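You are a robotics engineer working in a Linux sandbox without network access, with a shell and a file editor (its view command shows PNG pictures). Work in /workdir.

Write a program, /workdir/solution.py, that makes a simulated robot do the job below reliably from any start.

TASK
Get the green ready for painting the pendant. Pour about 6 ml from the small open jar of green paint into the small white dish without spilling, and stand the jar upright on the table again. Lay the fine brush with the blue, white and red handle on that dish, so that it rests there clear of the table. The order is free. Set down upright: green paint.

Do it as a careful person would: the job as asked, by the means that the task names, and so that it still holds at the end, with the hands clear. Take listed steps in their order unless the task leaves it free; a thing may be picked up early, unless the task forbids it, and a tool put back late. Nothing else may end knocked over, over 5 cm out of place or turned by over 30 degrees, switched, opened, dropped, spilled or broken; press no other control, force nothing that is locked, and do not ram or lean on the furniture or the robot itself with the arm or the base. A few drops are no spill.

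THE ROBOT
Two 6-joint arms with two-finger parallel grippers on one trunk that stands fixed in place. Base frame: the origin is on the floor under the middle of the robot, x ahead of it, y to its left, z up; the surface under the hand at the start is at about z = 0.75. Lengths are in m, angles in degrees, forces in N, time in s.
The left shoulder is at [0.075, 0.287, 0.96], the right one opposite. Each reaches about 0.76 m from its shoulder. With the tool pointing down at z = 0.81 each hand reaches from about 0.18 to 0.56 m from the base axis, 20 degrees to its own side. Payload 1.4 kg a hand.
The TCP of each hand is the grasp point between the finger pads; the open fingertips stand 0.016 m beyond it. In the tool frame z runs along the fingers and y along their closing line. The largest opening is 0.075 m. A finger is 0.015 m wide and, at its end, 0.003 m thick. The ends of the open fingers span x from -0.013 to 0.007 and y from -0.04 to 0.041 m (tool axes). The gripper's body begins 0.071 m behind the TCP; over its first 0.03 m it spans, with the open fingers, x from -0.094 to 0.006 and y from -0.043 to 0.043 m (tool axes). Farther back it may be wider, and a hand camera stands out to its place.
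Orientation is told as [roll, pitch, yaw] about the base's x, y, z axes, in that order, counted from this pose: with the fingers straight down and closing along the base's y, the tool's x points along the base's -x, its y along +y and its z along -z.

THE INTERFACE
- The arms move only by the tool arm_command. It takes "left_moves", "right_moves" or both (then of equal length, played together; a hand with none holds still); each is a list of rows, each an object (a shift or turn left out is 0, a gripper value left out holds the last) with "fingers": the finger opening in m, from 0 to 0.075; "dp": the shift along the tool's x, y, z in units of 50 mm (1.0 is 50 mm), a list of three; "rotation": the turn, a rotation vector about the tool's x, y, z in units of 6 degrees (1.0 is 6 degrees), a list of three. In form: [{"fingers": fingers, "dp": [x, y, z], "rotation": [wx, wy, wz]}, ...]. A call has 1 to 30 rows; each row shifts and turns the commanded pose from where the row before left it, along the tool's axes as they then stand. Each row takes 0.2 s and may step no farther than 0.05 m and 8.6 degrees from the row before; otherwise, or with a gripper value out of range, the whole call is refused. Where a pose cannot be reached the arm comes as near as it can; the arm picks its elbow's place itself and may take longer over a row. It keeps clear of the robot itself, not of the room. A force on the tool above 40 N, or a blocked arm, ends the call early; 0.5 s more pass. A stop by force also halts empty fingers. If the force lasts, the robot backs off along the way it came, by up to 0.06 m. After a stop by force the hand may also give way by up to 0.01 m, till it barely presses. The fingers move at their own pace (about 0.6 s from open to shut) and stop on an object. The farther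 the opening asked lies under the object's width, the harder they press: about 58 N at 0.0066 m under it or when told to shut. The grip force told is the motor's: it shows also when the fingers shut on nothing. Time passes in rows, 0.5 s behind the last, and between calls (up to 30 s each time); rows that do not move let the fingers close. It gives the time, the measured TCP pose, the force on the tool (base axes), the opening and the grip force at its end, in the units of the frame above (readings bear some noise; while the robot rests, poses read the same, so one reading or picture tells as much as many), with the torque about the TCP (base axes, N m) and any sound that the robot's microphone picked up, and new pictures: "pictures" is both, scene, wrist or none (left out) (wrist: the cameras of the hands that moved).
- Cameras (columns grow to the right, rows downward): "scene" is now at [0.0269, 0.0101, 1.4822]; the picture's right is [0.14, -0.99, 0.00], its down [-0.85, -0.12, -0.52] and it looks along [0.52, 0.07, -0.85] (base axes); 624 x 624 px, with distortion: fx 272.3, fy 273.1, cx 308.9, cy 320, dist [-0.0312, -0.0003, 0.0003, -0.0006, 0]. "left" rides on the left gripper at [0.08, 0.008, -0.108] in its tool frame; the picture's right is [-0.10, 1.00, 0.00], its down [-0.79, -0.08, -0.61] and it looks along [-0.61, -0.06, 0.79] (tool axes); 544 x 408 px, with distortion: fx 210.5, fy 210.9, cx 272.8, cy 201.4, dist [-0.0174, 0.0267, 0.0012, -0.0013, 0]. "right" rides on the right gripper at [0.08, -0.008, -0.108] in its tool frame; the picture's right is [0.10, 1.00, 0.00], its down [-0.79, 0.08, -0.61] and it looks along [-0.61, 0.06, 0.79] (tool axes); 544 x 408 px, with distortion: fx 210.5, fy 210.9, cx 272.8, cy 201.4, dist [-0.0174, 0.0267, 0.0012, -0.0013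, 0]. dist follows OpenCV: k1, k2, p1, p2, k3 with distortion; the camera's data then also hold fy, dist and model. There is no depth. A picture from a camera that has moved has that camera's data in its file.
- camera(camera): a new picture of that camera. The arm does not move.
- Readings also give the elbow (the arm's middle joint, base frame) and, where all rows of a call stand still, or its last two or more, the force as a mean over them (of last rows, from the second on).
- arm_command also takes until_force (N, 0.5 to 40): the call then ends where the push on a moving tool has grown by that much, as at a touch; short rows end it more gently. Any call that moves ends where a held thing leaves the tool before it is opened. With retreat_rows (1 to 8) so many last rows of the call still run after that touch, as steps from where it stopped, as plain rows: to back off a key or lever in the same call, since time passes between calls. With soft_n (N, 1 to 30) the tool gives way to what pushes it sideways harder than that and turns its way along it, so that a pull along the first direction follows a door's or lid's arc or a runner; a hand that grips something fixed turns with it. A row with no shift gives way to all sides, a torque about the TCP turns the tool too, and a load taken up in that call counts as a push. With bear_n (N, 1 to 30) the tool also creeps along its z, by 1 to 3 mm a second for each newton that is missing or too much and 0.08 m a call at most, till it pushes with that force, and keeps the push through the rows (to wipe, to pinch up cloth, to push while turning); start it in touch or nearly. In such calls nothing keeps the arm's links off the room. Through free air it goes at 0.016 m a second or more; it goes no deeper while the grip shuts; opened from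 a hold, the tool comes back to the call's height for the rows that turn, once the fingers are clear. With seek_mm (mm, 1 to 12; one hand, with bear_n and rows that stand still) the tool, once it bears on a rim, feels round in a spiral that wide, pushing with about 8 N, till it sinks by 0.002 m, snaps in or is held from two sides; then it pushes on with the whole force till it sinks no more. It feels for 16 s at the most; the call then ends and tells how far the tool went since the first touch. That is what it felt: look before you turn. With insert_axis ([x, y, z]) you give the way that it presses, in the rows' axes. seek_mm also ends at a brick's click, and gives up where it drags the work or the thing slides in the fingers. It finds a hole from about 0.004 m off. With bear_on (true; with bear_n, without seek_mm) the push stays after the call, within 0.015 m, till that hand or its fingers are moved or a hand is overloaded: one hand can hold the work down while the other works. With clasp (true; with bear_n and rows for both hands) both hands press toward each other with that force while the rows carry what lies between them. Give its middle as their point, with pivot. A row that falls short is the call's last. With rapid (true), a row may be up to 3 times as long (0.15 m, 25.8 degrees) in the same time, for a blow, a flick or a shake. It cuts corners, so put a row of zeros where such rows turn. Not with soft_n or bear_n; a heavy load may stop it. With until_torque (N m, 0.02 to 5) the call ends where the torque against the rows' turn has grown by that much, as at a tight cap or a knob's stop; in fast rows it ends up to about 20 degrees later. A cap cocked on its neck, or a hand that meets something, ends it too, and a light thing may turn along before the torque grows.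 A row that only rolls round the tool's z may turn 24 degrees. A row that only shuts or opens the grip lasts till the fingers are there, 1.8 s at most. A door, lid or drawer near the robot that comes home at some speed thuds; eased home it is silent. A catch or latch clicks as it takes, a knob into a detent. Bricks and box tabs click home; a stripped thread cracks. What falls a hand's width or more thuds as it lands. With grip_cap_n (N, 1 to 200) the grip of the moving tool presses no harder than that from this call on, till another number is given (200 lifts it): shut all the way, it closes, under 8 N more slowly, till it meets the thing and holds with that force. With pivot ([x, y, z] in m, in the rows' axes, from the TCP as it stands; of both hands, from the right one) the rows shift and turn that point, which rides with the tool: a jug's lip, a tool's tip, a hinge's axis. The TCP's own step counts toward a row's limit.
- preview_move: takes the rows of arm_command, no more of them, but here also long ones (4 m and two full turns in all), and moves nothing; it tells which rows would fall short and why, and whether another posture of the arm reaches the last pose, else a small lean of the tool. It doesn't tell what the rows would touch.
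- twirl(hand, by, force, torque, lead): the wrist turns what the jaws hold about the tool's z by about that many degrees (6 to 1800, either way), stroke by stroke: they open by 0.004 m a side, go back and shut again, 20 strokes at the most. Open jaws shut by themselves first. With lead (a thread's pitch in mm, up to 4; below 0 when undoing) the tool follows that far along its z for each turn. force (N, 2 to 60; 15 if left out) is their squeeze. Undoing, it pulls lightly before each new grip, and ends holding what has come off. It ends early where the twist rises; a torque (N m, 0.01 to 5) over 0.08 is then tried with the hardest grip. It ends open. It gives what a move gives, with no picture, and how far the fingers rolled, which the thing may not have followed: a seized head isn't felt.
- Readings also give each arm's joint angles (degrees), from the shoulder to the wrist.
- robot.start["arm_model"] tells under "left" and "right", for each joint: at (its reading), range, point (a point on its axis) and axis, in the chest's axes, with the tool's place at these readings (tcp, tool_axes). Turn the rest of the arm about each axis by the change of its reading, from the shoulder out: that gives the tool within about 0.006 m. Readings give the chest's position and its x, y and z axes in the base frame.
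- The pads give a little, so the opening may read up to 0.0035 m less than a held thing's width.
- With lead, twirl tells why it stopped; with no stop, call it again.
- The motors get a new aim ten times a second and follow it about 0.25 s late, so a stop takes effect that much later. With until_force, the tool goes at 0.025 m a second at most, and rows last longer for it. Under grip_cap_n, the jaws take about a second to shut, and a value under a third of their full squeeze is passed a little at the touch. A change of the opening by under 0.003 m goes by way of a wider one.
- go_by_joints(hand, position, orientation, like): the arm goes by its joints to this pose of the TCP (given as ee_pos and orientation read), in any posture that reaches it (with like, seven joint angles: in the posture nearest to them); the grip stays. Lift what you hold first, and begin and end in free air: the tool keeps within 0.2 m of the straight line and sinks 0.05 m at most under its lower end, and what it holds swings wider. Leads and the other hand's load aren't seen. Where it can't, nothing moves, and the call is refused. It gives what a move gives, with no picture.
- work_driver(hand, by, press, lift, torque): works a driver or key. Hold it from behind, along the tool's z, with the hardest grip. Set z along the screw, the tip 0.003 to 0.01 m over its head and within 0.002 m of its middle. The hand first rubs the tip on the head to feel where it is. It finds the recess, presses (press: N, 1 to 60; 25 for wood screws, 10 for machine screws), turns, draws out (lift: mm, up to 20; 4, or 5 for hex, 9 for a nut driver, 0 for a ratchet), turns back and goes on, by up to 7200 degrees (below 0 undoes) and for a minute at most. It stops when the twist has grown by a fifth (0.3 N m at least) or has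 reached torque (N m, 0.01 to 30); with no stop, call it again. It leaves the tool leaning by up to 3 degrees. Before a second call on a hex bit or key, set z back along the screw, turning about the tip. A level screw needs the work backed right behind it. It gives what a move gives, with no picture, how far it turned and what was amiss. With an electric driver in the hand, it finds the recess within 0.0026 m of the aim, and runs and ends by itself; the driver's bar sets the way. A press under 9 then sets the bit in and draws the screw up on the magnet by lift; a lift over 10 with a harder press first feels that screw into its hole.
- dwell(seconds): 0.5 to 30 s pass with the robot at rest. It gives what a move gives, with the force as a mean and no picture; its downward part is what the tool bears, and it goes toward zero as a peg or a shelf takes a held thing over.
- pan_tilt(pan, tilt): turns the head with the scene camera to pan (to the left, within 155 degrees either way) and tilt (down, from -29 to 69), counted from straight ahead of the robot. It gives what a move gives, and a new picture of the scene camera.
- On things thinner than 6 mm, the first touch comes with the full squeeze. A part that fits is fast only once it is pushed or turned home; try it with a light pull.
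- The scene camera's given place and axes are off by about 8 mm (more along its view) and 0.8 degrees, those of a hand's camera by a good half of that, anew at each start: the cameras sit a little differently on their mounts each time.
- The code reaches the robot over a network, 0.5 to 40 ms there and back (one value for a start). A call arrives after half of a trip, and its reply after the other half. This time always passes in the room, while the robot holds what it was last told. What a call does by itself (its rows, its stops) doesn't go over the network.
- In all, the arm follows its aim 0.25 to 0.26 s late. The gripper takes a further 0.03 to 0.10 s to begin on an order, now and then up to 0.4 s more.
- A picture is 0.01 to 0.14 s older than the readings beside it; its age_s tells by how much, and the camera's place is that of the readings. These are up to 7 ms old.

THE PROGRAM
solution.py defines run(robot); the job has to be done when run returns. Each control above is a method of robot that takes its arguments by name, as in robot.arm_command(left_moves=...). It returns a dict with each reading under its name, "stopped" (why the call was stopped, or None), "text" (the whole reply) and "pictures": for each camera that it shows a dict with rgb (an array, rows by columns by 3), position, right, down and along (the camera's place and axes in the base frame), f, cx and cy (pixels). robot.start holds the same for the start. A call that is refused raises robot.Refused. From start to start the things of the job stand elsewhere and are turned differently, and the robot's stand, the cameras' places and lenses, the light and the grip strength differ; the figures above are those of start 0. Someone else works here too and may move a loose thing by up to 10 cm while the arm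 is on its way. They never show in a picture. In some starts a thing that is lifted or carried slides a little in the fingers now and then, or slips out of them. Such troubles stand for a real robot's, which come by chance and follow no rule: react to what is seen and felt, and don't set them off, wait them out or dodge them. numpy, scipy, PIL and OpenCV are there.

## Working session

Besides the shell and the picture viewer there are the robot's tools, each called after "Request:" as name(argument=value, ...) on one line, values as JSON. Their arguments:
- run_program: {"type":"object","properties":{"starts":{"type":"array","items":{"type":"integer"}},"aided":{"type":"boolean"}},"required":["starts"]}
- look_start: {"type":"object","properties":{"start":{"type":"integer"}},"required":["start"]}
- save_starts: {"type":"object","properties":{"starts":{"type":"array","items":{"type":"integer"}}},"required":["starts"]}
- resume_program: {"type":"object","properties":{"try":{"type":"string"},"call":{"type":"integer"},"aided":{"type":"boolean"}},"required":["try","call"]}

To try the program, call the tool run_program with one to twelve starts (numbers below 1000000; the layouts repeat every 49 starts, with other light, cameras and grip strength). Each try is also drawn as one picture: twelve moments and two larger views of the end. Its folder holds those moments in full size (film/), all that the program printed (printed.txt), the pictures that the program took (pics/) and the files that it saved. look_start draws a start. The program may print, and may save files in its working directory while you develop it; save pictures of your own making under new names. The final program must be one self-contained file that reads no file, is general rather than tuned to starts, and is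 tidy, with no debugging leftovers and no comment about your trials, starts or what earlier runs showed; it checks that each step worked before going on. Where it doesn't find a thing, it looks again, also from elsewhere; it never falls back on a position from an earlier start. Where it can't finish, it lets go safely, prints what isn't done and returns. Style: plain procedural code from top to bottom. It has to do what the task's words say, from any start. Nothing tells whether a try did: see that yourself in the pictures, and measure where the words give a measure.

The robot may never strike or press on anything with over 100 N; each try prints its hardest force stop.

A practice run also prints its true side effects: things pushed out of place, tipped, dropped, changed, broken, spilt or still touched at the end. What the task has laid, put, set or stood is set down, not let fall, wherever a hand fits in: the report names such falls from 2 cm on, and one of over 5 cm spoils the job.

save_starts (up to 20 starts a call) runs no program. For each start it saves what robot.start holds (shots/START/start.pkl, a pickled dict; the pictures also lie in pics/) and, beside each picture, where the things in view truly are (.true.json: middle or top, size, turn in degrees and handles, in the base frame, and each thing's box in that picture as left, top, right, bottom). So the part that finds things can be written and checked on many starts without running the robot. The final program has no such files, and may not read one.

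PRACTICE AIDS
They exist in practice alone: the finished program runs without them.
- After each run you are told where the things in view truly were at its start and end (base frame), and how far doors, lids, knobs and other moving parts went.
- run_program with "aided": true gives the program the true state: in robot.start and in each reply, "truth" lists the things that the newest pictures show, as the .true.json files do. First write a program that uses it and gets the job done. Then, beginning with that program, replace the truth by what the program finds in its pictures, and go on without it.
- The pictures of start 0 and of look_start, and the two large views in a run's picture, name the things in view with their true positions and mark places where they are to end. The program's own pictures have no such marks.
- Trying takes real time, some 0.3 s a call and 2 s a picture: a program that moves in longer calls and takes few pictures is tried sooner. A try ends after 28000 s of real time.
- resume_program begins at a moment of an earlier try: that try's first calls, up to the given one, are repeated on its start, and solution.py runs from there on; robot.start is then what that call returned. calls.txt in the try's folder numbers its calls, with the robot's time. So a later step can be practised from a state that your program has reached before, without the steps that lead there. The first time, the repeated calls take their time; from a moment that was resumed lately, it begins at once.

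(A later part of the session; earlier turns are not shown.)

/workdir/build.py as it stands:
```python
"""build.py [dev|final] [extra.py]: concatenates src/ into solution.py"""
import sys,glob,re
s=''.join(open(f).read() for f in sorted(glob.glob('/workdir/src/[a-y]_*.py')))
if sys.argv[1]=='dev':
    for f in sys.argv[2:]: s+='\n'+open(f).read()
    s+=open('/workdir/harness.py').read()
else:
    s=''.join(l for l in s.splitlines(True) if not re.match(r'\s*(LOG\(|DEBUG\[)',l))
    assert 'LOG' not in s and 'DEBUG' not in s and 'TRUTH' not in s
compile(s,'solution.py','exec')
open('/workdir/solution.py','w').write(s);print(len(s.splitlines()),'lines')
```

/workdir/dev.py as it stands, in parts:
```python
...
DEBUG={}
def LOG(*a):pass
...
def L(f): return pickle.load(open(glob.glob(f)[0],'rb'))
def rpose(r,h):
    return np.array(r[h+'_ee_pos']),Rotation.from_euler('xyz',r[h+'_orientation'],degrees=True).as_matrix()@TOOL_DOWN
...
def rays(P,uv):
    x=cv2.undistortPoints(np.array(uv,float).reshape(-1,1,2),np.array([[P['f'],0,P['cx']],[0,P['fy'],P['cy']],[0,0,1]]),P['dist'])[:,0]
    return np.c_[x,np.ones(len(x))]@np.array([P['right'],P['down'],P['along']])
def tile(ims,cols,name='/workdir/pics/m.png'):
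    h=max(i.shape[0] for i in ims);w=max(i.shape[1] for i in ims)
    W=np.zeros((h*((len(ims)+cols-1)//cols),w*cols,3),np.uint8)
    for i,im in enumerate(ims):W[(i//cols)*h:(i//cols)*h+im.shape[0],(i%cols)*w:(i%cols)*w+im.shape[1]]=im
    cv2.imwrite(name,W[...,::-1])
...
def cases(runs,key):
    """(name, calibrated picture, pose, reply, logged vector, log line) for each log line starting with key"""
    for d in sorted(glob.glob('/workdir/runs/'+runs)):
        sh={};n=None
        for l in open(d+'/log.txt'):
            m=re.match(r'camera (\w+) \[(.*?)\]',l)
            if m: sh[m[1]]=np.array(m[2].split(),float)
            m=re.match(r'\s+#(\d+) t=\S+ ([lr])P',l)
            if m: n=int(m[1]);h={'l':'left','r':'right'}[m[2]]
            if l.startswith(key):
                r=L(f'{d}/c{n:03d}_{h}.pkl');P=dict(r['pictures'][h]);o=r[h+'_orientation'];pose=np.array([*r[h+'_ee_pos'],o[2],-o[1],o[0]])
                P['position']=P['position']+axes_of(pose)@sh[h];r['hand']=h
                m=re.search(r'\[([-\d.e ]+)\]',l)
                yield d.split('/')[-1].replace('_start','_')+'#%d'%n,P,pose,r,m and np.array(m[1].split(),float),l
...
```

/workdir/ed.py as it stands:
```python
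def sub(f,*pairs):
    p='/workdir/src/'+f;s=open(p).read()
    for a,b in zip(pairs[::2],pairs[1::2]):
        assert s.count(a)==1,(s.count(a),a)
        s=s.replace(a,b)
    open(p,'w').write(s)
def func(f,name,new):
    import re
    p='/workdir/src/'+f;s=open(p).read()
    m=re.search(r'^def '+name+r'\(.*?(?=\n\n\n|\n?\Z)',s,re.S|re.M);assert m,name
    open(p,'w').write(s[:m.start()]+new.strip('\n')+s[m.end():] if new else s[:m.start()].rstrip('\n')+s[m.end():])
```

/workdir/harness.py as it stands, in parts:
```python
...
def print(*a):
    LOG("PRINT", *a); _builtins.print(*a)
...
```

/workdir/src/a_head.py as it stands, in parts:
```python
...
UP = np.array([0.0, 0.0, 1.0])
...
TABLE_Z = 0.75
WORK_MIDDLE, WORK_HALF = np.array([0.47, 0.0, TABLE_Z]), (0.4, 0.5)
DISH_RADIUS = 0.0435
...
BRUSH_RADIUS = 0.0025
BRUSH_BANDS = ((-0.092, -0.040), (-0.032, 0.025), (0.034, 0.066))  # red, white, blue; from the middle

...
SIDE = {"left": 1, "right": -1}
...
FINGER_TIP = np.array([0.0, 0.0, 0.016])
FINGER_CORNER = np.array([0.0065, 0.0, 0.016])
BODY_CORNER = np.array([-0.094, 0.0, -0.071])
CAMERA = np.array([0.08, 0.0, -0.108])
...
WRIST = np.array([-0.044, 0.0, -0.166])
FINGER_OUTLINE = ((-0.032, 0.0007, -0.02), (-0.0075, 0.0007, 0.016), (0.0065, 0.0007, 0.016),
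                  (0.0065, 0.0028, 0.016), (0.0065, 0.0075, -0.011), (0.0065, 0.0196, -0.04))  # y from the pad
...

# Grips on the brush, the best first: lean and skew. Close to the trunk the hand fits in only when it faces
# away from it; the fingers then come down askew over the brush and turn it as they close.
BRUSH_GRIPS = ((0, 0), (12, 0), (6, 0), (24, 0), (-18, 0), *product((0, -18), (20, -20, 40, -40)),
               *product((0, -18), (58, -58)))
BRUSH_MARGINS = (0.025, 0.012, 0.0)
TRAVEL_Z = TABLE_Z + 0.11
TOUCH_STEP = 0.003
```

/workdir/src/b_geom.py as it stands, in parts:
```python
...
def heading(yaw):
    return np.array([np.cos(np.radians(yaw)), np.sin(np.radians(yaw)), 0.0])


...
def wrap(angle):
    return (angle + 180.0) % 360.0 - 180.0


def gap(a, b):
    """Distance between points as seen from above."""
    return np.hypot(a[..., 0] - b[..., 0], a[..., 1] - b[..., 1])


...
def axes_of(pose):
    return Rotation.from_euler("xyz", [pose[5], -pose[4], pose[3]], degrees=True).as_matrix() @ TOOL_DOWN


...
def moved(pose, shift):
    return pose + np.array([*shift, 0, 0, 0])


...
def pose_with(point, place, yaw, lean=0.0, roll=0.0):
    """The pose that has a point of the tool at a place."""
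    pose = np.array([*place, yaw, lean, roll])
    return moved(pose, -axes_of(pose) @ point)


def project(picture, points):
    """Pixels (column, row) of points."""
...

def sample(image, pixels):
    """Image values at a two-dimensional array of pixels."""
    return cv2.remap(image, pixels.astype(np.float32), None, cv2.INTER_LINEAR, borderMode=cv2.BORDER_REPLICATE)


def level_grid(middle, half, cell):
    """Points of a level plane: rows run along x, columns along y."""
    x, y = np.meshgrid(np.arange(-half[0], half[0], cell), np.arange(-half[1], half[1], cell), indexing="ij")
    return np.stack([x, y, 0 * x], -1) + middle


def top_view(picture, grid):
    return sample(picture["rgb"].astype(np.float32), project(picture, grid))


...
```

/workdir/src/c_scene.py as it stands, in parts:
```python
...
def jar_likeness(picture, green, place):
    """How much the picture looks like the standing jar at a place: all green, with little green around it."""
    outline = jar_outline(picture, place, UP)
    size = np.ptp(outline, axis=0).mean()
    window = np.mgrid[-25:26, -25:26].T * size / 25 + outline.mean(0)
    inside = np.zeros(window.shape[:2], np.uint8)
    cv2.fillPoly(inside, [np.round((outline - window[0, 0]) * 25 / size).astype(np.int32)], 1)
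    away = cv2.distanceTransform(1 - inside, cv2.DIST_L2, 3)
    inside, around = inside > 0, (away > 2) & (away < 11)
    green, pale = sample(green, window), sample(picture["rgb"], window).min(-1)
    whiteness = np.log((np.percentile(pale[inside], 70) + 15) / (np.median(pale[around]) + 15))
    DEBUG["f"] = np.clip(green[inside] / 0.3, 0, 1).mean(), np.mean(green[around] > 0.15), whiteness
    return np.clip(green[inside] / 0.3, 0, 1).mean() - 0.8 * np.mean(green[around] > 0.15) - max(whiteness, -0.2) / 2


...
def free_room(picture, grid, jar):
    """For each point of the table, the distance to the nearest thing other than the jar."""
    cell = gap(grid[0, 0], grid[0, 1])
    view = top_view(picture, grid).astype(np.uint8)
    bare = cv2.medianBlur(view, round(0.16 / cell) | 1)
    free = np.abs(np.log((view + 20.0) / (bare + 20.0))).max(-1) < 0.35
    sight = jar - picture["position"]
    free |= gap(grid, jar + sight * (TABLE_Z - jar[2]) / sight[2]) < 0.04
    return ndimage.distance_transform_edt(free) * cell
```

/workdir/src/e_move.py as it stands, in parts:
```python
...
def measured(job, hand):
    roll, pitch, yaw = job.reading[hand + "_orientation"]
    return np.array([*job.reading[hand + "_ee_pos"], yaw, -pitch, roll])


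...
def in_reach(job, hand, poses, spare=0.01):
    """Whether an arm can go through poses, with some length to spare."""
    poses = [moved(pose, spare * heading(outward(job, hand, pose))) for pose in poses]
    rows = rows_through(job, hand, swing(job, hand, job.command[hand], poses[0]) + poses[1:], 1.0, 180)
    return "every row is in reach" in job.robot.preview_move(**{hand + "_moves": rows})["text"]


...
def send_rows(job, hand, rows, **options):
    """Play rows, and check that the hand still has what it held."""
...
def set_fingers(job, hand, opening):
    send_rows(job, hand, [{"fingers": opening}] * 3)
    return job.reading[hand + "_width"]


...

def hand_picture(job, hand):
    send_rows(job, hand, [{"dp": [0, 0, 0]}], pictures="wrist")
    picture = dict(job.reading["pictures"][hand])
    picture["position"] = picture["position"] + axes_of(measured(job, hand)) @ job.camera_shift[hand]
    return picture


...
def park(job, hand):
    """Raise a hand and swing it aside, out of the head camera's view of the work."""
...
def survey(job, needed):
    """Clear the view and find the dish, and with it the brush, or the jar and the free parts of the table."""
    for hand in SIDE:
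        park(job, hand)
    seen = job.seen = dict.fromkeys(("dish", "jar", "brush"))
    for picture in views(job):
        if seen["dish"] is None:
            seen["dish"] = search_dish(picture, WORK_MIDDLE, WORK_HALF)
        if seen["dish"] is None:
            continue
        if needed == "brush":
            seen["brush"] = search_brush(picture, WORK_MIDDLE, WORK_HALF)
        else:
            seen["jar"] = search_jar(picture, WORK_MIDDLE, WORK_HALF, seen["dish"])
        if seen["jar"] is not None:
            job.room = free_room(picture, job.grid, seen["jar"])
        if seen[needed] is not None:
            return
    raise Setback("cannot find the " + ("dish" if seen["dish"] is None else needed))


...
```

View /workdir/pics/m.png

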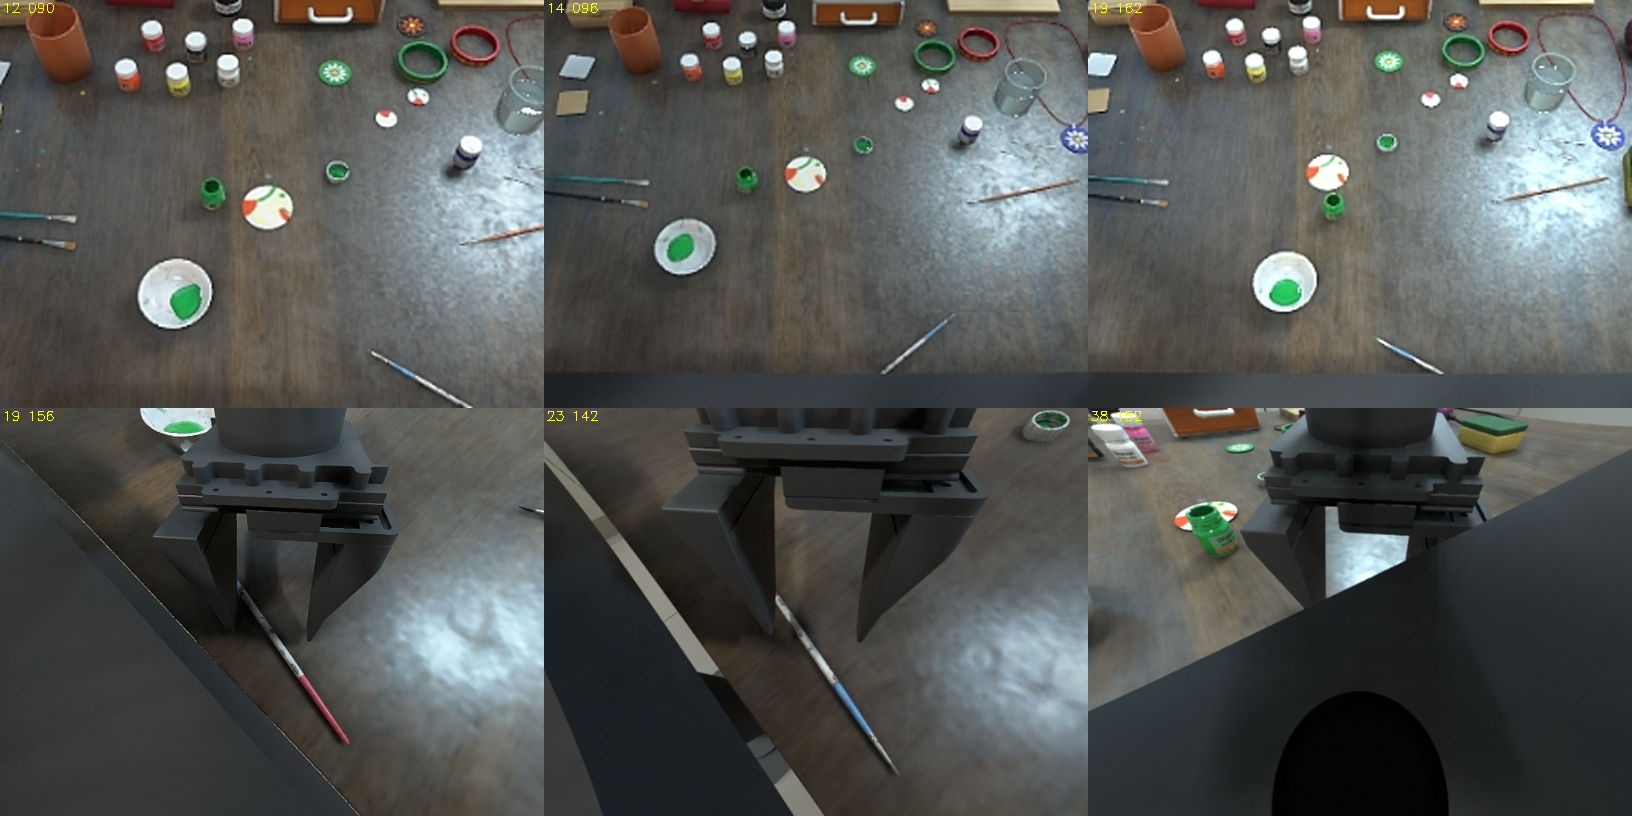

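```bash
cd /workdir && cat > exp/p3.py <<'EOF'
def run(robot):
    job = SimpleNamespace(robot=robot, reading=robot.start, command={}, camera_shift={}, held=None, seen={}, missed=set())
    for hand in SIDE: job.command[hand] = measured(job, hand)
    for hand in SIDE: park(job, hand)
    out=open("map.txt","w")
    hand="right";y=-0.12
    for opening,z,ways in ((0.075,-0.01,((0,0),)),(0.02,-0.01,((0,0),)),(0.02,0.01,((0,0),)),(0.02,0.0,((0,0),(-6,0),(-12,0),(-20,0),(0,8),(0,15),(-12,8),(-12,15)))):
      set_fingers(job,hand,opening)
      for lean,tip in ways:
        line=[]
        for yaw in range(0,106,15):
            roll, pitch, yw = Rotation.from_euler("yxz", [-lean,tip,yaw], degrees=True).as_euler("xyz", degrees=True)
            def ok(x):
                pose=pose_with(FINGER_TIP,np.array([x,y,TABLE_Z+0.07]),yw,-pitch,roll)
                return in_reach(job,hand,[pose,moved(pose,-0.03*UP),moved(pose,-0.05*UP),moved(pose,(z-0.07)*UP)],0)
            lo,hi=0.15,0.246
            for _ in range(5):
                m=(lo+hi)/2
                if ok(m): hi=m
                else: lo=m
            line.append("%5d"%round(hi*1000))
        out.write("open %.3f z %5.2f lean %3d tip %3d: %s\n"%(opening,z,lean,tip,"".join(line))); out.flush()
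EOF
python build.py dev exp/p3.py; cat > t16.py <<'EOF'
exec(open('/workdir/dev.py').read())
np.set_printoptions(precision=3)
# plate's front top edge from rays: each gives a line in the (x,z) plane
rows=[]
def add(f,uv,flip):
    r=L(f);k=list(r['pictures'])[0];P=r['pictures'][k]
    uv=np.array(uv,float)
    if flip: uv=np.array([543,407])-uv
    else: uv=uv*288/544+[170,210]
    for d in rays(P,uv):
        p=P['position'];print(f[9:],p,[round(p[0]+d[0]/d[2]*(z-p[2]),3) for z in (0.75,0.80,0.82,0.84,0.86)],'y',round(p[1]+d[1]/d[2]*(0.84-p[2]),3))
add('runs/028_start14/c096*',[(100,373),(400,373)],0)
add('runs/028_start19/c162*',[(100,373),(400,373)],0)
add('runs/028_start38/c152*',[(0,302),(218,198),(400,112)],1)
add('runs/028_start19/c156*',[(100,134),(240,278),(340,386)],1)
add('runs/028_start23/c142*',[(50,128),(150,268),(230,380)],1)
EOF
python t16.py
```

```text
1109 lines
start14/c096* [ 0.026 -0.     1.48 ] [np.float64(0.192), np.float64(0.181), np.float64(0.176), np.float64(0.171), np.float64(0.167)] y 0.191
start14/c096* [ 0.026 -0.     1.48 ] [np.float64(0.192), np.float64(0.18), np.float64(0.176), np.float64(0.171), np.float64(0.167)] y -0.162
start19/c162* [0.026 0.    1.479] [np.float64(0.2), np.float64(0.188), np.float64(0.184), np.float64(0.179), np.float64(0.174)] y 0.184
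start19/c162* [0.026 0.    1.479] [np.float64(0.201), np.float64(0.189), np.float64(0.184), np.float64(0.179), np.float64(0.174)] y -0.156
start38/c152* [ 0.148 -0.059  0.873] [np.float64(0.256), np.float64(0.212), np.float64(0.194), np.float64(0.176), np.float64(0.159)] y -0.032
start38/c152* [ 0.148 -0.059  0.873] [np.float64(0.257), np.float64(0.213), np.float64(0.195), np.float64(0.177), np.float64(0.159)] y -0.066
start38/c152* [ 0.148 -0.059  0.873] [np.float64(0.257), np.float64(0.212), np.float64(0.195), np.float64(0.177), np.float64(0.159)] y -0.127
start19/c156* [ 0.169 -0.14   0.896] [np.float64(0.161), np.float64(0.164), np.float64(0.165), np.float64(0.166), np.float64(0.167)] y -0.065
start19/c156* [ 0.169 -0.14   0.896] [np.float64(0.157), np.float64(0.161), np.float64(0.163), np.float64(0.164), np.float64(0.166)] y -0.132
start19/c156* [ 0.169 -0.14   0.896] [np.float64(0.153), np.float64(0.159), np.float64(0.161), np.float64(0.163), np.float64(0.165)] y -0.164
start23/c142* [ 0.195 -0.134  0.919] [np.float64(0.143), np.float64(0.158), np.float64(0.164), np.float64(0.171), np.float64(0.177)] y -0.011
start23/c142* [ 0.195 -0.134  0.919] [np.float64(0.135), np.float64(0.153), np.float64(0.16), np.float64(0.167), np.float64(0.174)] y -0.098
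start23/c142* [ 0.195 -0.134  0.919] [np.float64(0.133), np.float64(0.151), np.float64(0.159), np.float64(0.166), np.float64(0.173)] y -0.144
```

Request:
run_program(starts=[19], aided=true)

```text
start 19: the program ran to its end; ended at 12 s after 446 calls; force stops 0; side effects: none; picture: runs/029_start19/film.png
truly, at the start (base frame, m): green paint jar middle [0.65, 0.075, 0.768], turned -17.0 degrees; mixing dish middle [0.308, 0.102, 0.763], turned 117.0 degrees; work table top [0.715, 0.05, 0.75], turned -90.0 degrees; fine paint brush middle [0.204, -0.109, 0.753], turned 78.0 degrees; flat paint brush middle [0.455, 0.385, 0.754], turned -98.0 degrees; resin brush middle [0.488, 0.385, 0.753], turned -94.0 degrees; half-painted pendant middle [0.5, 0.049, 0.751], turned -90.0 degrees; green paint jar lid middle [0.552, -0.047, 0.755], turned -90.0 degrees; wooden liner brush middle [0.465, -0.295, 0.753], turned 103.0 degrees; blue paint jar lid middle [0.575, -0.225, 0.785], turned -80.0 degrees; blue paint jar middle [0.575, -0.225, 0.768], turned -80.0 degrees; cotton bud middle [0.535, -0.31, 0.752], turned 70.0 degrees; yellow paint jar lid middle [0.705, 0.178, 0.785], turned -68.0 degrees; orange paint jar lid middle [0.714, 0.253, 0.785], turned -124.0 degrees; yellow paint jar middle [0.705, 0.178, 0.768], turned -68.0 degrees; red and white earring middle [0.647, -0.124, 0.751], turned 122.0 degrees
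truly, at the end (base frame, m): green paint jar middle [0.65, 0.075, 0.768], turned -17.0 degrees; mixing dish middle [0.308, 0.102, 0.763], turned 117.0 degrees; work table top [0.715, 0.05, 0.75], turned -90.0 degrees; fine paint brush middle [0.204, -0.109, 0.753], turned 78.0 degrees; sponge middle [0.48, -0.45, 0.766]; flat paint brush middle [0.455, 0.385, 0.754], turned -98.0 degrees; resin brush middle [0.488, 0.385, 0.753], turned -94.0 degrees; wooden liner brush middle [0.465, -0.295, 0.753], turned 103.0 degrees; yellow pendant middle [0.53, 0.61, 0.805], turned -90.0 degrees; banding wheel middle [0.53, 0.61, 0.798], turned to -0.0 degrees (shut 0.0, open 360.0); necklace middle [0.572, -0.412, 0.752], turned -90.0 degrees; cotton bud middle [0.535, -0.31, 0.752], turned 70.0 degrees; cotton bud middle [0.558, -0.335, 0.752], turned 81.0 degrees; pencil middle [0.43, 0.67, 0.754], turned -86.0 degrees; banding wheel base middle [0.53, 0.61, 0.768], turned -90.0 degrees; blue paint jar lid middle [0.575, -0.225, 0.785], turned -80.0 degrees
truly, parts that move: banding wheel turns from 0 (shut) to 360 (open) degrees: -0 at the start, -0 to -0 on the way, -0 at the end
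```

```bash
cd /workdir && echo "yaw 0..105 step 15"; cat runs/029_start19/map.txt; grep -A22 "^brush grip" runs/028_start23/log.txt | grep -v pv | tail -42 | cut -c1-130
```

```text
yaw 0..105 step 15
open 0.075 z -0.01 lean   0 tip   0:   174  189  204  216  222  225  228  246
open 0.020 z -0.01 lean   0 tip   0:   174  180  189  195  198  201  210  228
open 0.020 z  0.01 lean   0 tip   0:   174  180  189  195  198  201  210  228
open 0.020 z  0.00 lean   0 tip   0:   174  180  189  195  198  201  210  228
open 0.020 z  0.00 lean  -6 tip   0:   171  174  183  189  195  198  210  231
open 0.020 z  0.00 lean -12 tip   0:   171  174  177  183  192  198  210  231
open 0.020 z  0.00 lean -20 tip   0:   171  174  177  177  186  195  210  234
open 0.020 z  0.00 lean   0 tip   8:   174  177  183  189  189  192  195  216
open 0.020 z  0.00 lean   0 tip  15:   174  177  180  180  183  183  186  207
open 0.020 z  0.00 lean -12 tip   8:   171  174  177  177  183  189  198  225
open 0.020 z  0.00 lean -12 tip  15:   171  174  177  177  177  177  189  216
truth [[0.219 -0.102 0.753] -98 0]
   #260 t=146.5 r 3 [0.2289 -0.1011 0.8357] [-0.5 17.4 41.2] F [-1.4 -3 -0.8] w 0.053 0
   #261 t=148.0 r 5 [0.222 -0.1013 0.7935] [-0.7 17.2 39.2] F [-0.6 -1.6 1.6] w 0.053 0.1
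   #262 t=148.7 rP 1 [0.2217 -0.1013 0.7932] [-0.7 17.2 39.2] F [-0.3 -1 1.8] w 0.053 0.1
search_brush 0.087 [0.2182 -0.0945 0.75] 260
truth [[0.219 -0.102 0.753] -98 0]
   #263 t=149.7 r 2 [0.2203 -0.0933 0.7765] [-0.6 17.9 40.1] F [-2.4 -4.1 1.4] w 0.053 0
   #264 t=150.6 r 1 [0.2215 -0.0921 0.773] [-0.6 17.6 40.1] F [3.2 1.9 0.2] w 0.053 0.1
   #265 t=151.3 r 1 [0.2221 -0.0907 0.7712] [-0.5 17.2 40.1] F [1.1 -0.7 2.3] w 0.053 0.1
   #266 t=152.0 r 1 [0.2222 -0.0908 0.7711] [-0.5 17.2 40.1] F [-0.2 -1.6 3.9] w 0.053 0.1
   #267 t=152.7 r 1 [0.2221 -0.0907 0.771] [-0.5 17.2 40.1] F [-0.3 -1.9 5.8] w 0.0529 0
   #268 t=153.4 r 1 [0.2222 -0.0907 0.7711] [-0.5 17.2 40.1] F [-0.6 -2 3.2] w 0.0529 0
   #269 t=154.2 rP 1 [0.2222 -0.0907 0.7711] [-0.5 17.2 40.1] F [0.3 -1.2 3.5] w 0.0529 0
search_brush 0.1904 [0.2166 -0.1008 0.7564] 260
truth [[0.219 -0.102 0.753] -98 0]
brush in tool [0.006 -0.004 0.0173] 39.9
   #270 t=155.8 r 3 [0.2201 -0.0903 0.776] [0 18.1 40.1] F [3 1.2 5.7] w 0 40.8
PRINT Setback: the fingers did not close on the brush
--
brush grip 0.025 [0.2795 right 57 0 0]
   #289 t=168.9 r 3 [0.3392 -0.4401 1.021] [-0.2 -50.2 0.2] F [0.8 -0.7 1.6] w 0.06 0.1
   #290 t=173.0 r 18 [0.2302 -0.0786 0.8349] [-0.2 -0.7 57.1] F [2.2 0 0.1] w 0.06 0.1
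   #291 t=173.7 rP 1 [0.23 -0.0786 0.8349] [-0.2 -0.6 57.1] F [-0.3 -2.4 0.4] w 0.06 0.1
search_brush 0.879 [0.2092 -0.0918 0.75] 234
truth [[0.208 -0.097 0.753] -124 180]
   #292 t=175.2 r 3 [0.2297 -0.0778 0.8349] [-0.3 -0.6 57.1] F [-1.2 -3.6 0.5] w 0.03 0.1
   #293 t=177.1 r 6 [0.2117 -0.0912 0.7917] [-0.3 -0.7 54.2] F [-2.2 -3.2 2.1] w 0.03 0.2
   #294 t=177.8 rP 1 [0.2117 -0.0911 0.7917] [-0.3 -0.7 54.2] F [-0.3 -1.1 1.1] w 0.03 0
search_brush 0.849 [0.2107 -0.0923 0.75] 234
truth [[0.208 -0.097 0.753] -124 180]
   #295 t=178.8 r 2 [0.2103 -0.0922 0.7791] [-0.3 -0.6 54.2] F [0.8 0.2 2.4] w 0.03 0.1
   #296 t=179.6 r 1 [0.2107 -0.0923 0.7757] [-0.3 -0.5 54.2] F [0.7 -0.5 2.3] w 0.03 0
   #297 t=180.3 r 1 [0.2107 -0.0915 0.7727] [-0.3 -0.6 54.2] F [0.2 -1 2] w 0.03 0.1
   #298 t=181.0 r 1 [0.2104 -0.0922 0.7701] [-0.3 -0.5 54.2] F [-1.3 -2 2.8] w 0.03 0
   #299 t=181.7 r 1 [0.2104 -0.0918 0.7681] [-0.3 -0.5 54.2] F [-0.9 -1.3 4.1] w 0.03 0.1
   #300 t=182.4 r 1 [0.2103 -0.0917 0.7679] [-0.3 -0.5 54.2] F [-0.3 -0.7 6] w 0.03 0.1
   #301 t=183.2 r 1 [0.2102 -0.0917 0.7678] [-0.3 -0.5 54.2] F [-1.7 -3.1 9.6] w 0.03 0.1
   #302 t=183.9 r 1 [0.2103 -0.0917 0.768] [-0.3 -0.5 54.2] F [0.2 -2.1 6.6] w 0.03 0.1
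   #303 t=184.6 rP 1 [0.2103 -0.0917 0.7679] [-0.3 -0.5 54.2] F [-0.2 -1.6 6.6] w 0.03 0
search_brush 0.8075 [0.2076 -0.0957 0.7544] 234
truth [[0.208 -0.097 0.753] -124 180]
brush in tool [0.0049 -0.0001 0.0135] -0.2
```

```bash
cd /workdir && nproc && grep -h "^brush in tool" runs/0[12]*/log.txt | awk '{print $5}' | sort -g | tr '\n' ' '; cat > t17.py <<'EOF'
exec(open('/workdir/dev.py').read())
from multiprocessing import Pool
cv2.setNumThreads(1)
# profile of the ridge channels along true brushes and false ones
def prof(P,mid,yaw):
    s=np.arange(-0.11,0.11,0.002);t=np.arange(-0.016,0.0161,0.001)
    g=mid+s[None,:,None]*heading(yaw)+t[:,None,None]*heading(yaw+90)
    s=np.arange(-0.11,0.11,0.001);g=mid+s[None,:,None]*heading(yaw)+t[:,None,None]*heading(yaw+90)
    return top_view(P,g)
ims=[]
for d in sorted(glob.glob('runs/02[258]_*')):
    n=None;sh={};k=0;last=None
    for l in open(d+'/log.txt'):
        m=re.match(r'camera (\w+) \[(.*?)\]',l)
        if m: sh[m[1]]=np.array(m[2].split(),float)
        m=re.match(r'\s+#(\d+) (picture|t=\S+ [lr]P)',l)
        if m:n=int(m[1])
        m=re.match(r'search_brush (\S+) \[(.*)\] (\S+)',l)
        if m and 0.075<float(m[1])<0.42:
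            r=L(f'{d}/c{n:03d}_*');c=list(r['pictures'])[0];P=dict(r['pictures'][c])
            if c!='scene':P['position']=P['position']+rpose(r,c)[1]@sh[c]
            mid=np.array(m[2].split(),float)
            if last is not None and last[0]==c and gap(last[1],mid)<0.02: continue
            last=(c,mid)
            im=cv2.resize(prof(P,mid,float(m[3])).astype(np.uint8),None,fx=2,fy=2)
            cv2.putText(im,f'{d[5:]} {n}{c[0]} {m[1][:4]}',(2,12),0,0.4,(255,255,0));ims.append(im)
print(len(ims));tile(ims,3)
EOF
python t17.py
```

```text
2
-0.0071 -0.004 -0.0035 -0.0035 -0.0034 -0.0027 -0.0026 -0.0015 -0.0015 -0.0015 -0.0015 -0.0015 -0.0013 -0.0013 -0.0006 -0.0006 -0.0006 -0.0005 -0.0005 -0.0005 -0.0004 -0.0001 0.0005 0.0005 0.0006 0.0009 0.0014 0.0015 0.0015 0.0015 0.0023 0.0025 0.0025 0.0027 0.0034 0.0034 0.0035 0.0035 0.0035 0.0035 0.0055 0.0075 47
```

View /workdir/pics/m.png

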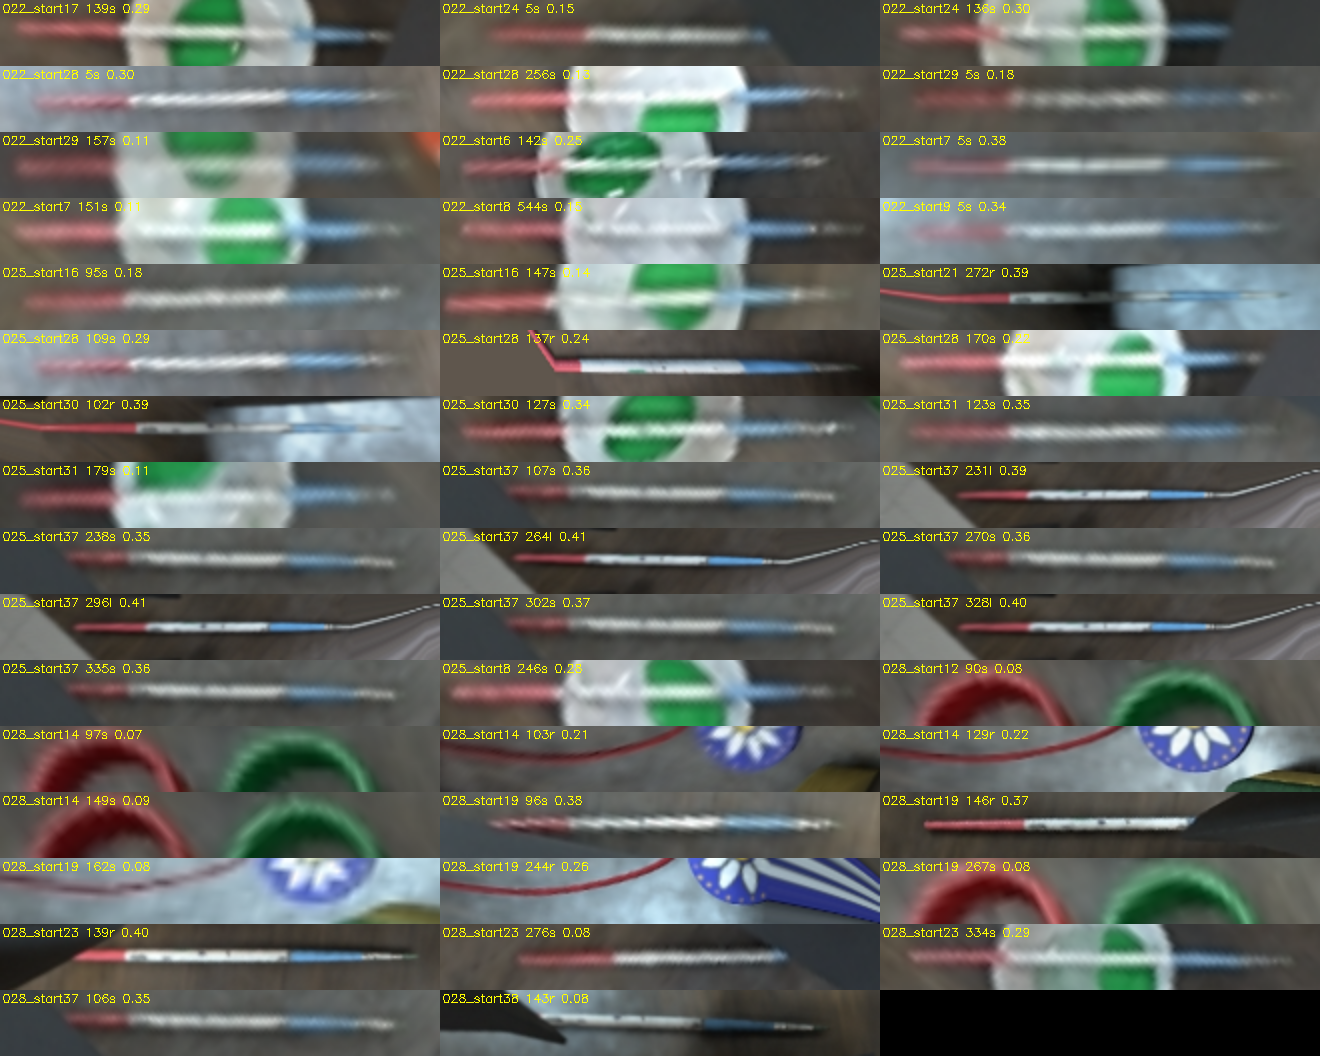

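```bash
cd /workdir && sed -n 1,60p src/d_fit.py && cat > e1.py <<'EOF'
from ed import *
sub('a_head.py','''
# Grips on the brush, the best first: lean and skew. Close to the trunk the hand fits in only when it faces
# away from it; the fingers then come down askew over the brush and turn it as they close.
BRUSH_GRIPS = ((0, 0), (12, 0), (6, 0), (24, 0), (-18, 0), *product((0, -18), (20, -20, 40, -40)),
               *product((0, -18), (58, -58)))
BRUSH_MARGINS = (0.025, 0.012, 0.0)
TRAVEL_Z = TABLE_Z + 0.11
TOUCH_STEP = 0.003
''','''TRAVEL_Z = TABLE_Z + 0.11
TOUCH_STEP = 0.003

# The arms stand on a plate that overhangs the table; this is its upper front edge.
PLATE_X, PLATE_Z = 0.166, 0.852

# Grips on the brush, the best first: how far the hand leans along the brush, and how far it tips about it.
BRUSH_GRIPS = ((0, 0), (12, 0), (6, 0), (24, 0), (-12, 0), (-20, 0),
               *product((0, -12), (8, -8)), *product((0, -12), (15, -15)))
BRUSH_MARGINS = (0.025, 0.012, 0.0)
BRUSH_OPENING = 0.022
''','''FINGER_OUTLINE = (''','''FINGER_ROOT = ((-0.07, 0.0, -0.071), (0.0065, 0.0, -0.071), (0.0065, 0.033, -0.071))
FINGER_OUTLINE = (''')
func('c_scene.py','search_brush','''def in_sight(picture, points):
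    """Whether points are in the picture, and hidden neither by the robot's plate nor by the camera's own hand."""
    eye = picture["position"]
    past_plate = eye[0] + (points[..., 0] - eye[0]) * (eye[2] - PLATE_Z) / (eye[2] - points[..., 2])
    clear = picture.get("clear", np.ones(picture["rgb"].shape[:2], np.uint8))
    return (past_plate > PLATE_X + 0.008) & (sample(np.pad(clear[1:-1, 1:-1], 1), project(picture, points)) > 0)


def band_mean(image, band, cell):
    """At each pixel, the mean over a stretch of its row."""
    mean = cv2.blur(image, (round(abs(band[1] - band[0]) / cell) | 1, 1))
    return np.roll(mean, -round(np.mean(band) / cell), 1)


def search_brush(picture, middle, half, dish, cell=0.002, yaws=range(0, 180, 3)):
    """(middle, yaw) of a thin line that is red, then white, then blue; or None.

    Hidden stretches count half, and so does the white band where it lies over the white dish.
    """
    grid = level_grid(middle, half, cell)
    r, g, b = np.moveaxis(np.log(top_view(picture, grid) + 20), -1, 0)
    layers = [(r - g) / 0.35, (r + g + b) / 0.9, (b - r) / 0.35, in_sight(picture, grid),
              gap(grid, seen_on(picture, dish, middle[2])) < DISH_RADIUS + 0.005]
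    best = (0.0, None, None)
    size, aside = int(np.hypot(*grid.shape[:2])), round(0.008 / cell)
    for yaw in yaws:
        cos, sin = heading(yaw)[:2]
        matrix = np.array([[sin, cos, 0], [cos, -sin, 0]])
        matrix[:, 2] = np.array(half[::-1]) / cell - matrix[:, :2].sum(1) * size / 2
        *colours, seen, on_dish = [cv2.warpAffine(np.float32(layer), matrix, (size, size),
                                                  flags=cv2.INTER_LINEAR | cv2.WARP_INVERSE_MAP) for layer in layers]
        ridges = [colour - np.maximum(np.roll(colour, aside, 0), np.roll(colour, -aside, 0)) for colour in colours]
        ridges[1] += 0.5 * on_dish
        ridges = [0.5 + seen * (np.clip(ridge, -0.3, 1) - 0.5) for ridge in ridges]
        for bands in (BRUSH_BANDS, -BRUSH_BANDS):
            score = np.clip(5 * band_mean(seen, (bands[0, 0], bands[2, 1]), cell) - 2, 0, 1)
            for ridge, band in zip(ridges, bands):
                score *= np.maximum(band_mean(ridge, band, cell), 0.03)
            DEBUG["f"](score, yaw, size, cell, middle) if "f" in DEBUG and callable(DEBUG["f"]) else None
            row, column = np.unravel_index(score.argmax(), score.shape)
            if score[row, column] > best[0]:
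                offset = (column - size / 2) * heading(yaw) + (row - size / 2) * heading(yaw + 90)
                best = (score[row, column], middle + offset * cell, yaw)
    DEBUG["brush"] = best
    LOG("search_brush", *best)
    return best[1:] if best[0] > 0.08 else None
''')
sub('c_scene.py','''    sight = jar - picture["position"]
    free |= gap(grid, jar + sight * (TABLE_Z - jar[2]) / sight[2]) < 0.04
''','''    free |= gap(grid, seen_on(picture, jar, TABLE_Z)) < 0.04
''','''    DEBUG["f"] = np.clip(green[inside] / 0.3, 0, 1).mean(), np.mean(green[around] > 0.15), whiteness
''','')
sub('b_geom.py','''def sample(image, pixels):''','''def seen_on(picture, point, z):
    """The point at a height that lies on the same line of sight."""
    sight = point - picture["position"]
    return point + sight * (z - point[2]) / sight[2]


def sample(image, pixels):''')
func('e_move.py','hand_picture','''def clear_of_hand(picture, pose, opening):
    """The pixels of a hand's picture that its fingers and body leave free."""
    clear = np.ones(picture["rgb"].shape[:2], np.uint8)
    finger = np.array(FINGER_OUTLINE + FINGER_ROOT) + [0, opening / 2, 0]
    body = np.array([[x, y, z] for x in (BODY_CORNER[0], FINGER_CORNER[0]) for y in (-0.06, 0.06)
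                     for z in (BODY_CORNER[2], CAMERA[2] - 0.02)])
    for part in (finger, finger * [1, -1, 1], body):
        pixels = project(picture, pose[:3] + part @ axes_of(pose).T)
        cv2.fillConvexPoly(clear, cv2.convexHull(np.int32(np.round(pixels))), 0)
    return clear


def hand_picture(job, hand):
    send_rows(job, hand, [{"dp": [0, 0, 0]}], pictures="wrist")
    picture, pose = dict(job.reading["pictures"][hand]), measured(job, hand)
    picture["position"] = picture["position"] + axes_of(pose) @ job.camera_shift[hand]
    picture["clear"] = clear_of_hand(picture, pose, job.reading[hand + "_width"])
    return picture
''')
sub('a_head.py','BRUSH_BANDS = ((-0.092, -0.040), (-0.032, 0.025), (0.034, 0.066))','BRUSH_BANDS = np.array([(-0.092, -0.040), (-0.032, 0.025), (0.034, 0.066)])')
sub('e_move.py','search_brush(picture, WORK_MIDDLE, WORK_HALF)','search_brush(picture, WORK_MIDDLE, WORK_HALF, seen["dish"])')
EOF
python e1.py; cat > t18.py <<'EOF'
exec(open('/workdir/dev.py').read())
from multiprocessing import Pool
cv2.setNumThreads(1)
def items():
  for d in sorted(glob.glob('runs/'+sys.argv[1])):
    n=None;sh={};last=None;T={}
    for l in open(d+'/log.txt'):
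        m=re.match(r'camera (\w+) \[(.*?)\]',l)
        if m: sh[m[1]]=np.array(m[2].split(),float)
        m=re.match(r'\s+#(\d+) (picture|t=\S+ [lr]P)',l)
        if m:
            n=int(m[1]);r=L(f'{d}/c{n:03d}_*')
            for t in r['truth'] or []:T[t['name']]=t
        m=re.match(r'search_brush (\S+) \[(.*)\] (\S+)',l)
        if m and 'fine paint brush' in T:
            c=list(r['pictures'])[0];P=dict(r['pictures'][c])
            key=(c,tuple(np.round(P['position'],2)),tuple(np.round(T['fine paint brush']['centre'],2)))
            if last is None:last=set()
            if key in last: continue
            last.add(key)
            if c!='scene':
                o=r[c+'_orientation'];pose=np.array([*r[c+'_ee_pos'],o[2],-o[1],o[0]])
                P['position']=P['position']+rpose(r,c)[1]@sh[c];P['clear']=clear_of_hand(P,pose,r[c+'_width'])
            yield f'{d[5:8]}_{d[14:]}#{n}{c[0]}',P,dict(T['fine paint brush']),np.array(T['mixing dish']['centre'])+[0,0,0.013]
def one(a):
    name,P,b,dish=a;c=np.array(b['centre']);res=[0,0,None]
    def f(score,yaw,size,cell,middle):
        o=(seen_on(P,c,0.75)-middle)/cell;col=o@heading(yaw)+size/2;row=o@heading(yaw+90)+size/2
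        m=np.zeros(score.shape,np.uint8)
        if abs(wrap(2*(yaw-b['yaw'])))<30: cv2.circle(m,(int(col),int(row)),int(0.05/cell),1,-1)
        res[0]=max(res[0],(score*m).max());s=score*(1-m)
        if s.max()>res[1]:
            rr,cc=np.unravel_index(s.argmax(),s.shape);res[1]=s.max();res[2]=(middle+((cc-size/2)*heading(yaw)+(rr-size/2)*heading(yaw+90))*cell,yaw)
    DEBUG['f']=f
    search_brush(P,WORK_MIDDLE,WORK_HALF,dish)
    return name,res,c
if __name__=='__main__':
    I=list(items());print(len(I))
    R=Pool(2).map(one,I);pickle.dump((I,R),open('/tmp/br.pkl','wb'))
    for kind in 'sh':
      for on in (0,1):
        S=[x for x in R if (x[0][-1]=='s')==(kind=='s') and (x[2][2]>0.76)==on]
        print(kind,'on dish' if on else 'table',len(S));print(' low true:',*['%s %.2f'%(x[0],x[1][0]) for x in sorted(S,key=lambda x:x[1][0])[:12]])
        print(' high false:',*['%s %.3f(%.2f,%.2f)'%(x[0],x[1][1],*x[1][2][0][:2]) for x in sorted(S,key=lambda x:-x[1][1])[:8]])
EOF
time python t18.py '02[58]_*'
```

```text
# ---------------------------------------------------------------- measuring with a hand's camera

def along_outline(corners, count):
    """Evenly spaced pixels on a polyline, and the normals on its left."""
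    sides = np.diff(corners, axis=0)
    lengths = np.maximum(np.linalg.norm(sides, axis=1), 1e-9)
    ends = np.cumsum(lengths)
    at = (np.arange(count) + 0.5) / count * ends[-1]
    side = np.searchsorted(ends, at)
    way = sides[side] / lengths[side, None]
    return corners[side + 1] - way * (ends[side] - at)[:, None], way[:, ::-1] * [1, -1]


def edge_steps(image, pixels, normals, reach):
    """How much higher the image is just inside an outline than just outside it."""
    inside, outside = sample(image, np.array([pixels - reach * normals, pixels + reach * normals]))
    return inside - outside


def fit(score, guess, spread, reaches):
    """The parameters near a guess that make score(parameters, reach) greatest, from coarse to fine."""
    for reach in reaches:
        simplex = guess + np.vstack([np.zeros(len(guess)), np.diag(spread) * reach])
        result = minimize(lambda values: -score(values, reach), guess, method="Nelder-Mead",
                          options={"initial_simplex": simplex, "xatol": 5e-5, "fatol": 1e-3})
        guess = result.x
    return guess, -result.fun


def across_view(picture, half, step):
    """Shifts on a grid at right angles to the camera's view."""
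    steps = np.arange(-half, half + step / 2, step)
    return [a * picture["right"] + b * picture["down"] for a in steps for b in steps]


def fit_fingers(picture, opening):
    """How far the camera sits from its told place, from the fingers' outline; all in tool axes."""
    dark = -np.log(cv2.GaussianBlur(picture["rgb"].astype(np.float32).mean(-1), (0, 0), 0.7) + 15)

    def score(shift, reach):
        steps = []
        for side in (1, -1):
            corners = (np.array(FINGER_OUTLINE) + [0, opening / 2, 0]) * [1, side, 1]
            pixels, normals = along_outline(project(picture, corners - shift), 90)
            steps.append(edge_steps(dark, pixels, side * normals, reach))
        return np.tanh(np.array(steps) / 0.8).mean()

    guess = max(across_view(picture, 0.012, 0.002), key=lambda shift: score(shift, 3))
    return fit(score, guess, np.full(3, 0.001), (3, 1.5, 0.8))


def jar_outline(picture, middle, axis):
    """The outline of the jar's green: up one side, over the mouth, down the other side and round the foot."""
    foot = middle - axis * JAR_HEIGHT / 2
    side = unit(np.cross(foot - picture["position"], axis))
    camera_height = (picture["position"] - foot) @ axis
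    points = []
    for sense in (1, -1):
98
s table 21
 low true: 025_16#95s 0.17 028_19#162s 0.21 025_28#109s 0.29 028_12#90s 0.29 025_31#123s 0.34 028_23#275s 0.34 025_27#133s 0.34 028_23#276s 0.36 028_14#98s 0.36 028_19#96s 0.38 028_37#106s 0.41 028_12#196s 0.42
 high false: 028_14#98s 0.184(0.87,-0.09) 028_14#96s 0.161(0.87,-0.09) 028_14#97s 0.135(0.87,-0.10) 025_37#107s 0.110(0.85,-0.50) 028_37#106s 0.099(0.86,-0.50) 028_38#107s 0.094(0.20,-0.04) 025_30#82s 0.094(0.87,-0.38) 025_21#249s 0.087(0.87,-0.22)
s on dish 9
 low true: 025_16#147s 0.16 025_31#179s 0.16 025_28#170s 0.27 028_23#334s 0.29 025_8#246s 0.32 025_30#127s 0.35 025_21#311s 0.43 028_37#170s 0.49 025_27#179s 0.50
 high false: 028_37#170s 0.268(0.21,0.13) 025_28#170s 0.119(0.20,0.13) 025_27#179s 0.106(0.23,0.04) 025_8#246s 0.101(0.26,0.17) 025_21#311s 0.093(0.44,0.22) 025_30#127s 0.092(0.87,-0.38) 025_16#147s 0.074(0.21,0.47) 028_23#334s 0.073(0.87,-0.05)
h table 59
 low true: 028_14#100l 0.00 028_14#103r 0.00 028_14#129r 0.00 028_14#132r 0.00 028_14#141r 0.00 028_19#244r 0.00 028_19#247r 0.00 028_19#261r 0.00 028_38#152r 0.00 028_38#143r 0.07 025_21#272r 0.20 028_19#156r 0.22
 high false: 025_37#134l 0.415(0.21,-0.23) 025_37#166l 0.402(0.21,-0.23) 028_14#100l 0.391(0.49,0.40) 028_14#103r 0.357(0.53,0.40) 025_37#125l 0.337(0.21,-0.23) 025_37#223l 0.331(0.21,-0.23) 025_8#221r 0.317(0.30,-0.21) 025_37#158l 0.297(0.21,-0.23)
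h on dish 9
 low true: 025_16#142r 0.35 025_30#122r 0.39 025_31#173r 0.44 025_8#241r 0.45 025_28#165r 0.45 025_21#305r 0.47 028_23#329r 0.53 028_37#165r 0.64 025_27#174r 0.71
 high false: 025_27#174r 0.489(0.27,0.18) 025_28#165r 0.413(0.19,0.15) 025_30#122r 0.359(0.44,0.02) 028_23#329r 0.353(0.30,0.13) 025_21#305r 0.338(0.33,0.32) 028_37#165r 0.315(0.20,0.12) 025_16#142r 0.238(0.29,-0.01) 025_31#173r 0.237(0.38,0.15)
real	0m45.719s
user	1m24.489s
sys	0m0.957s
```

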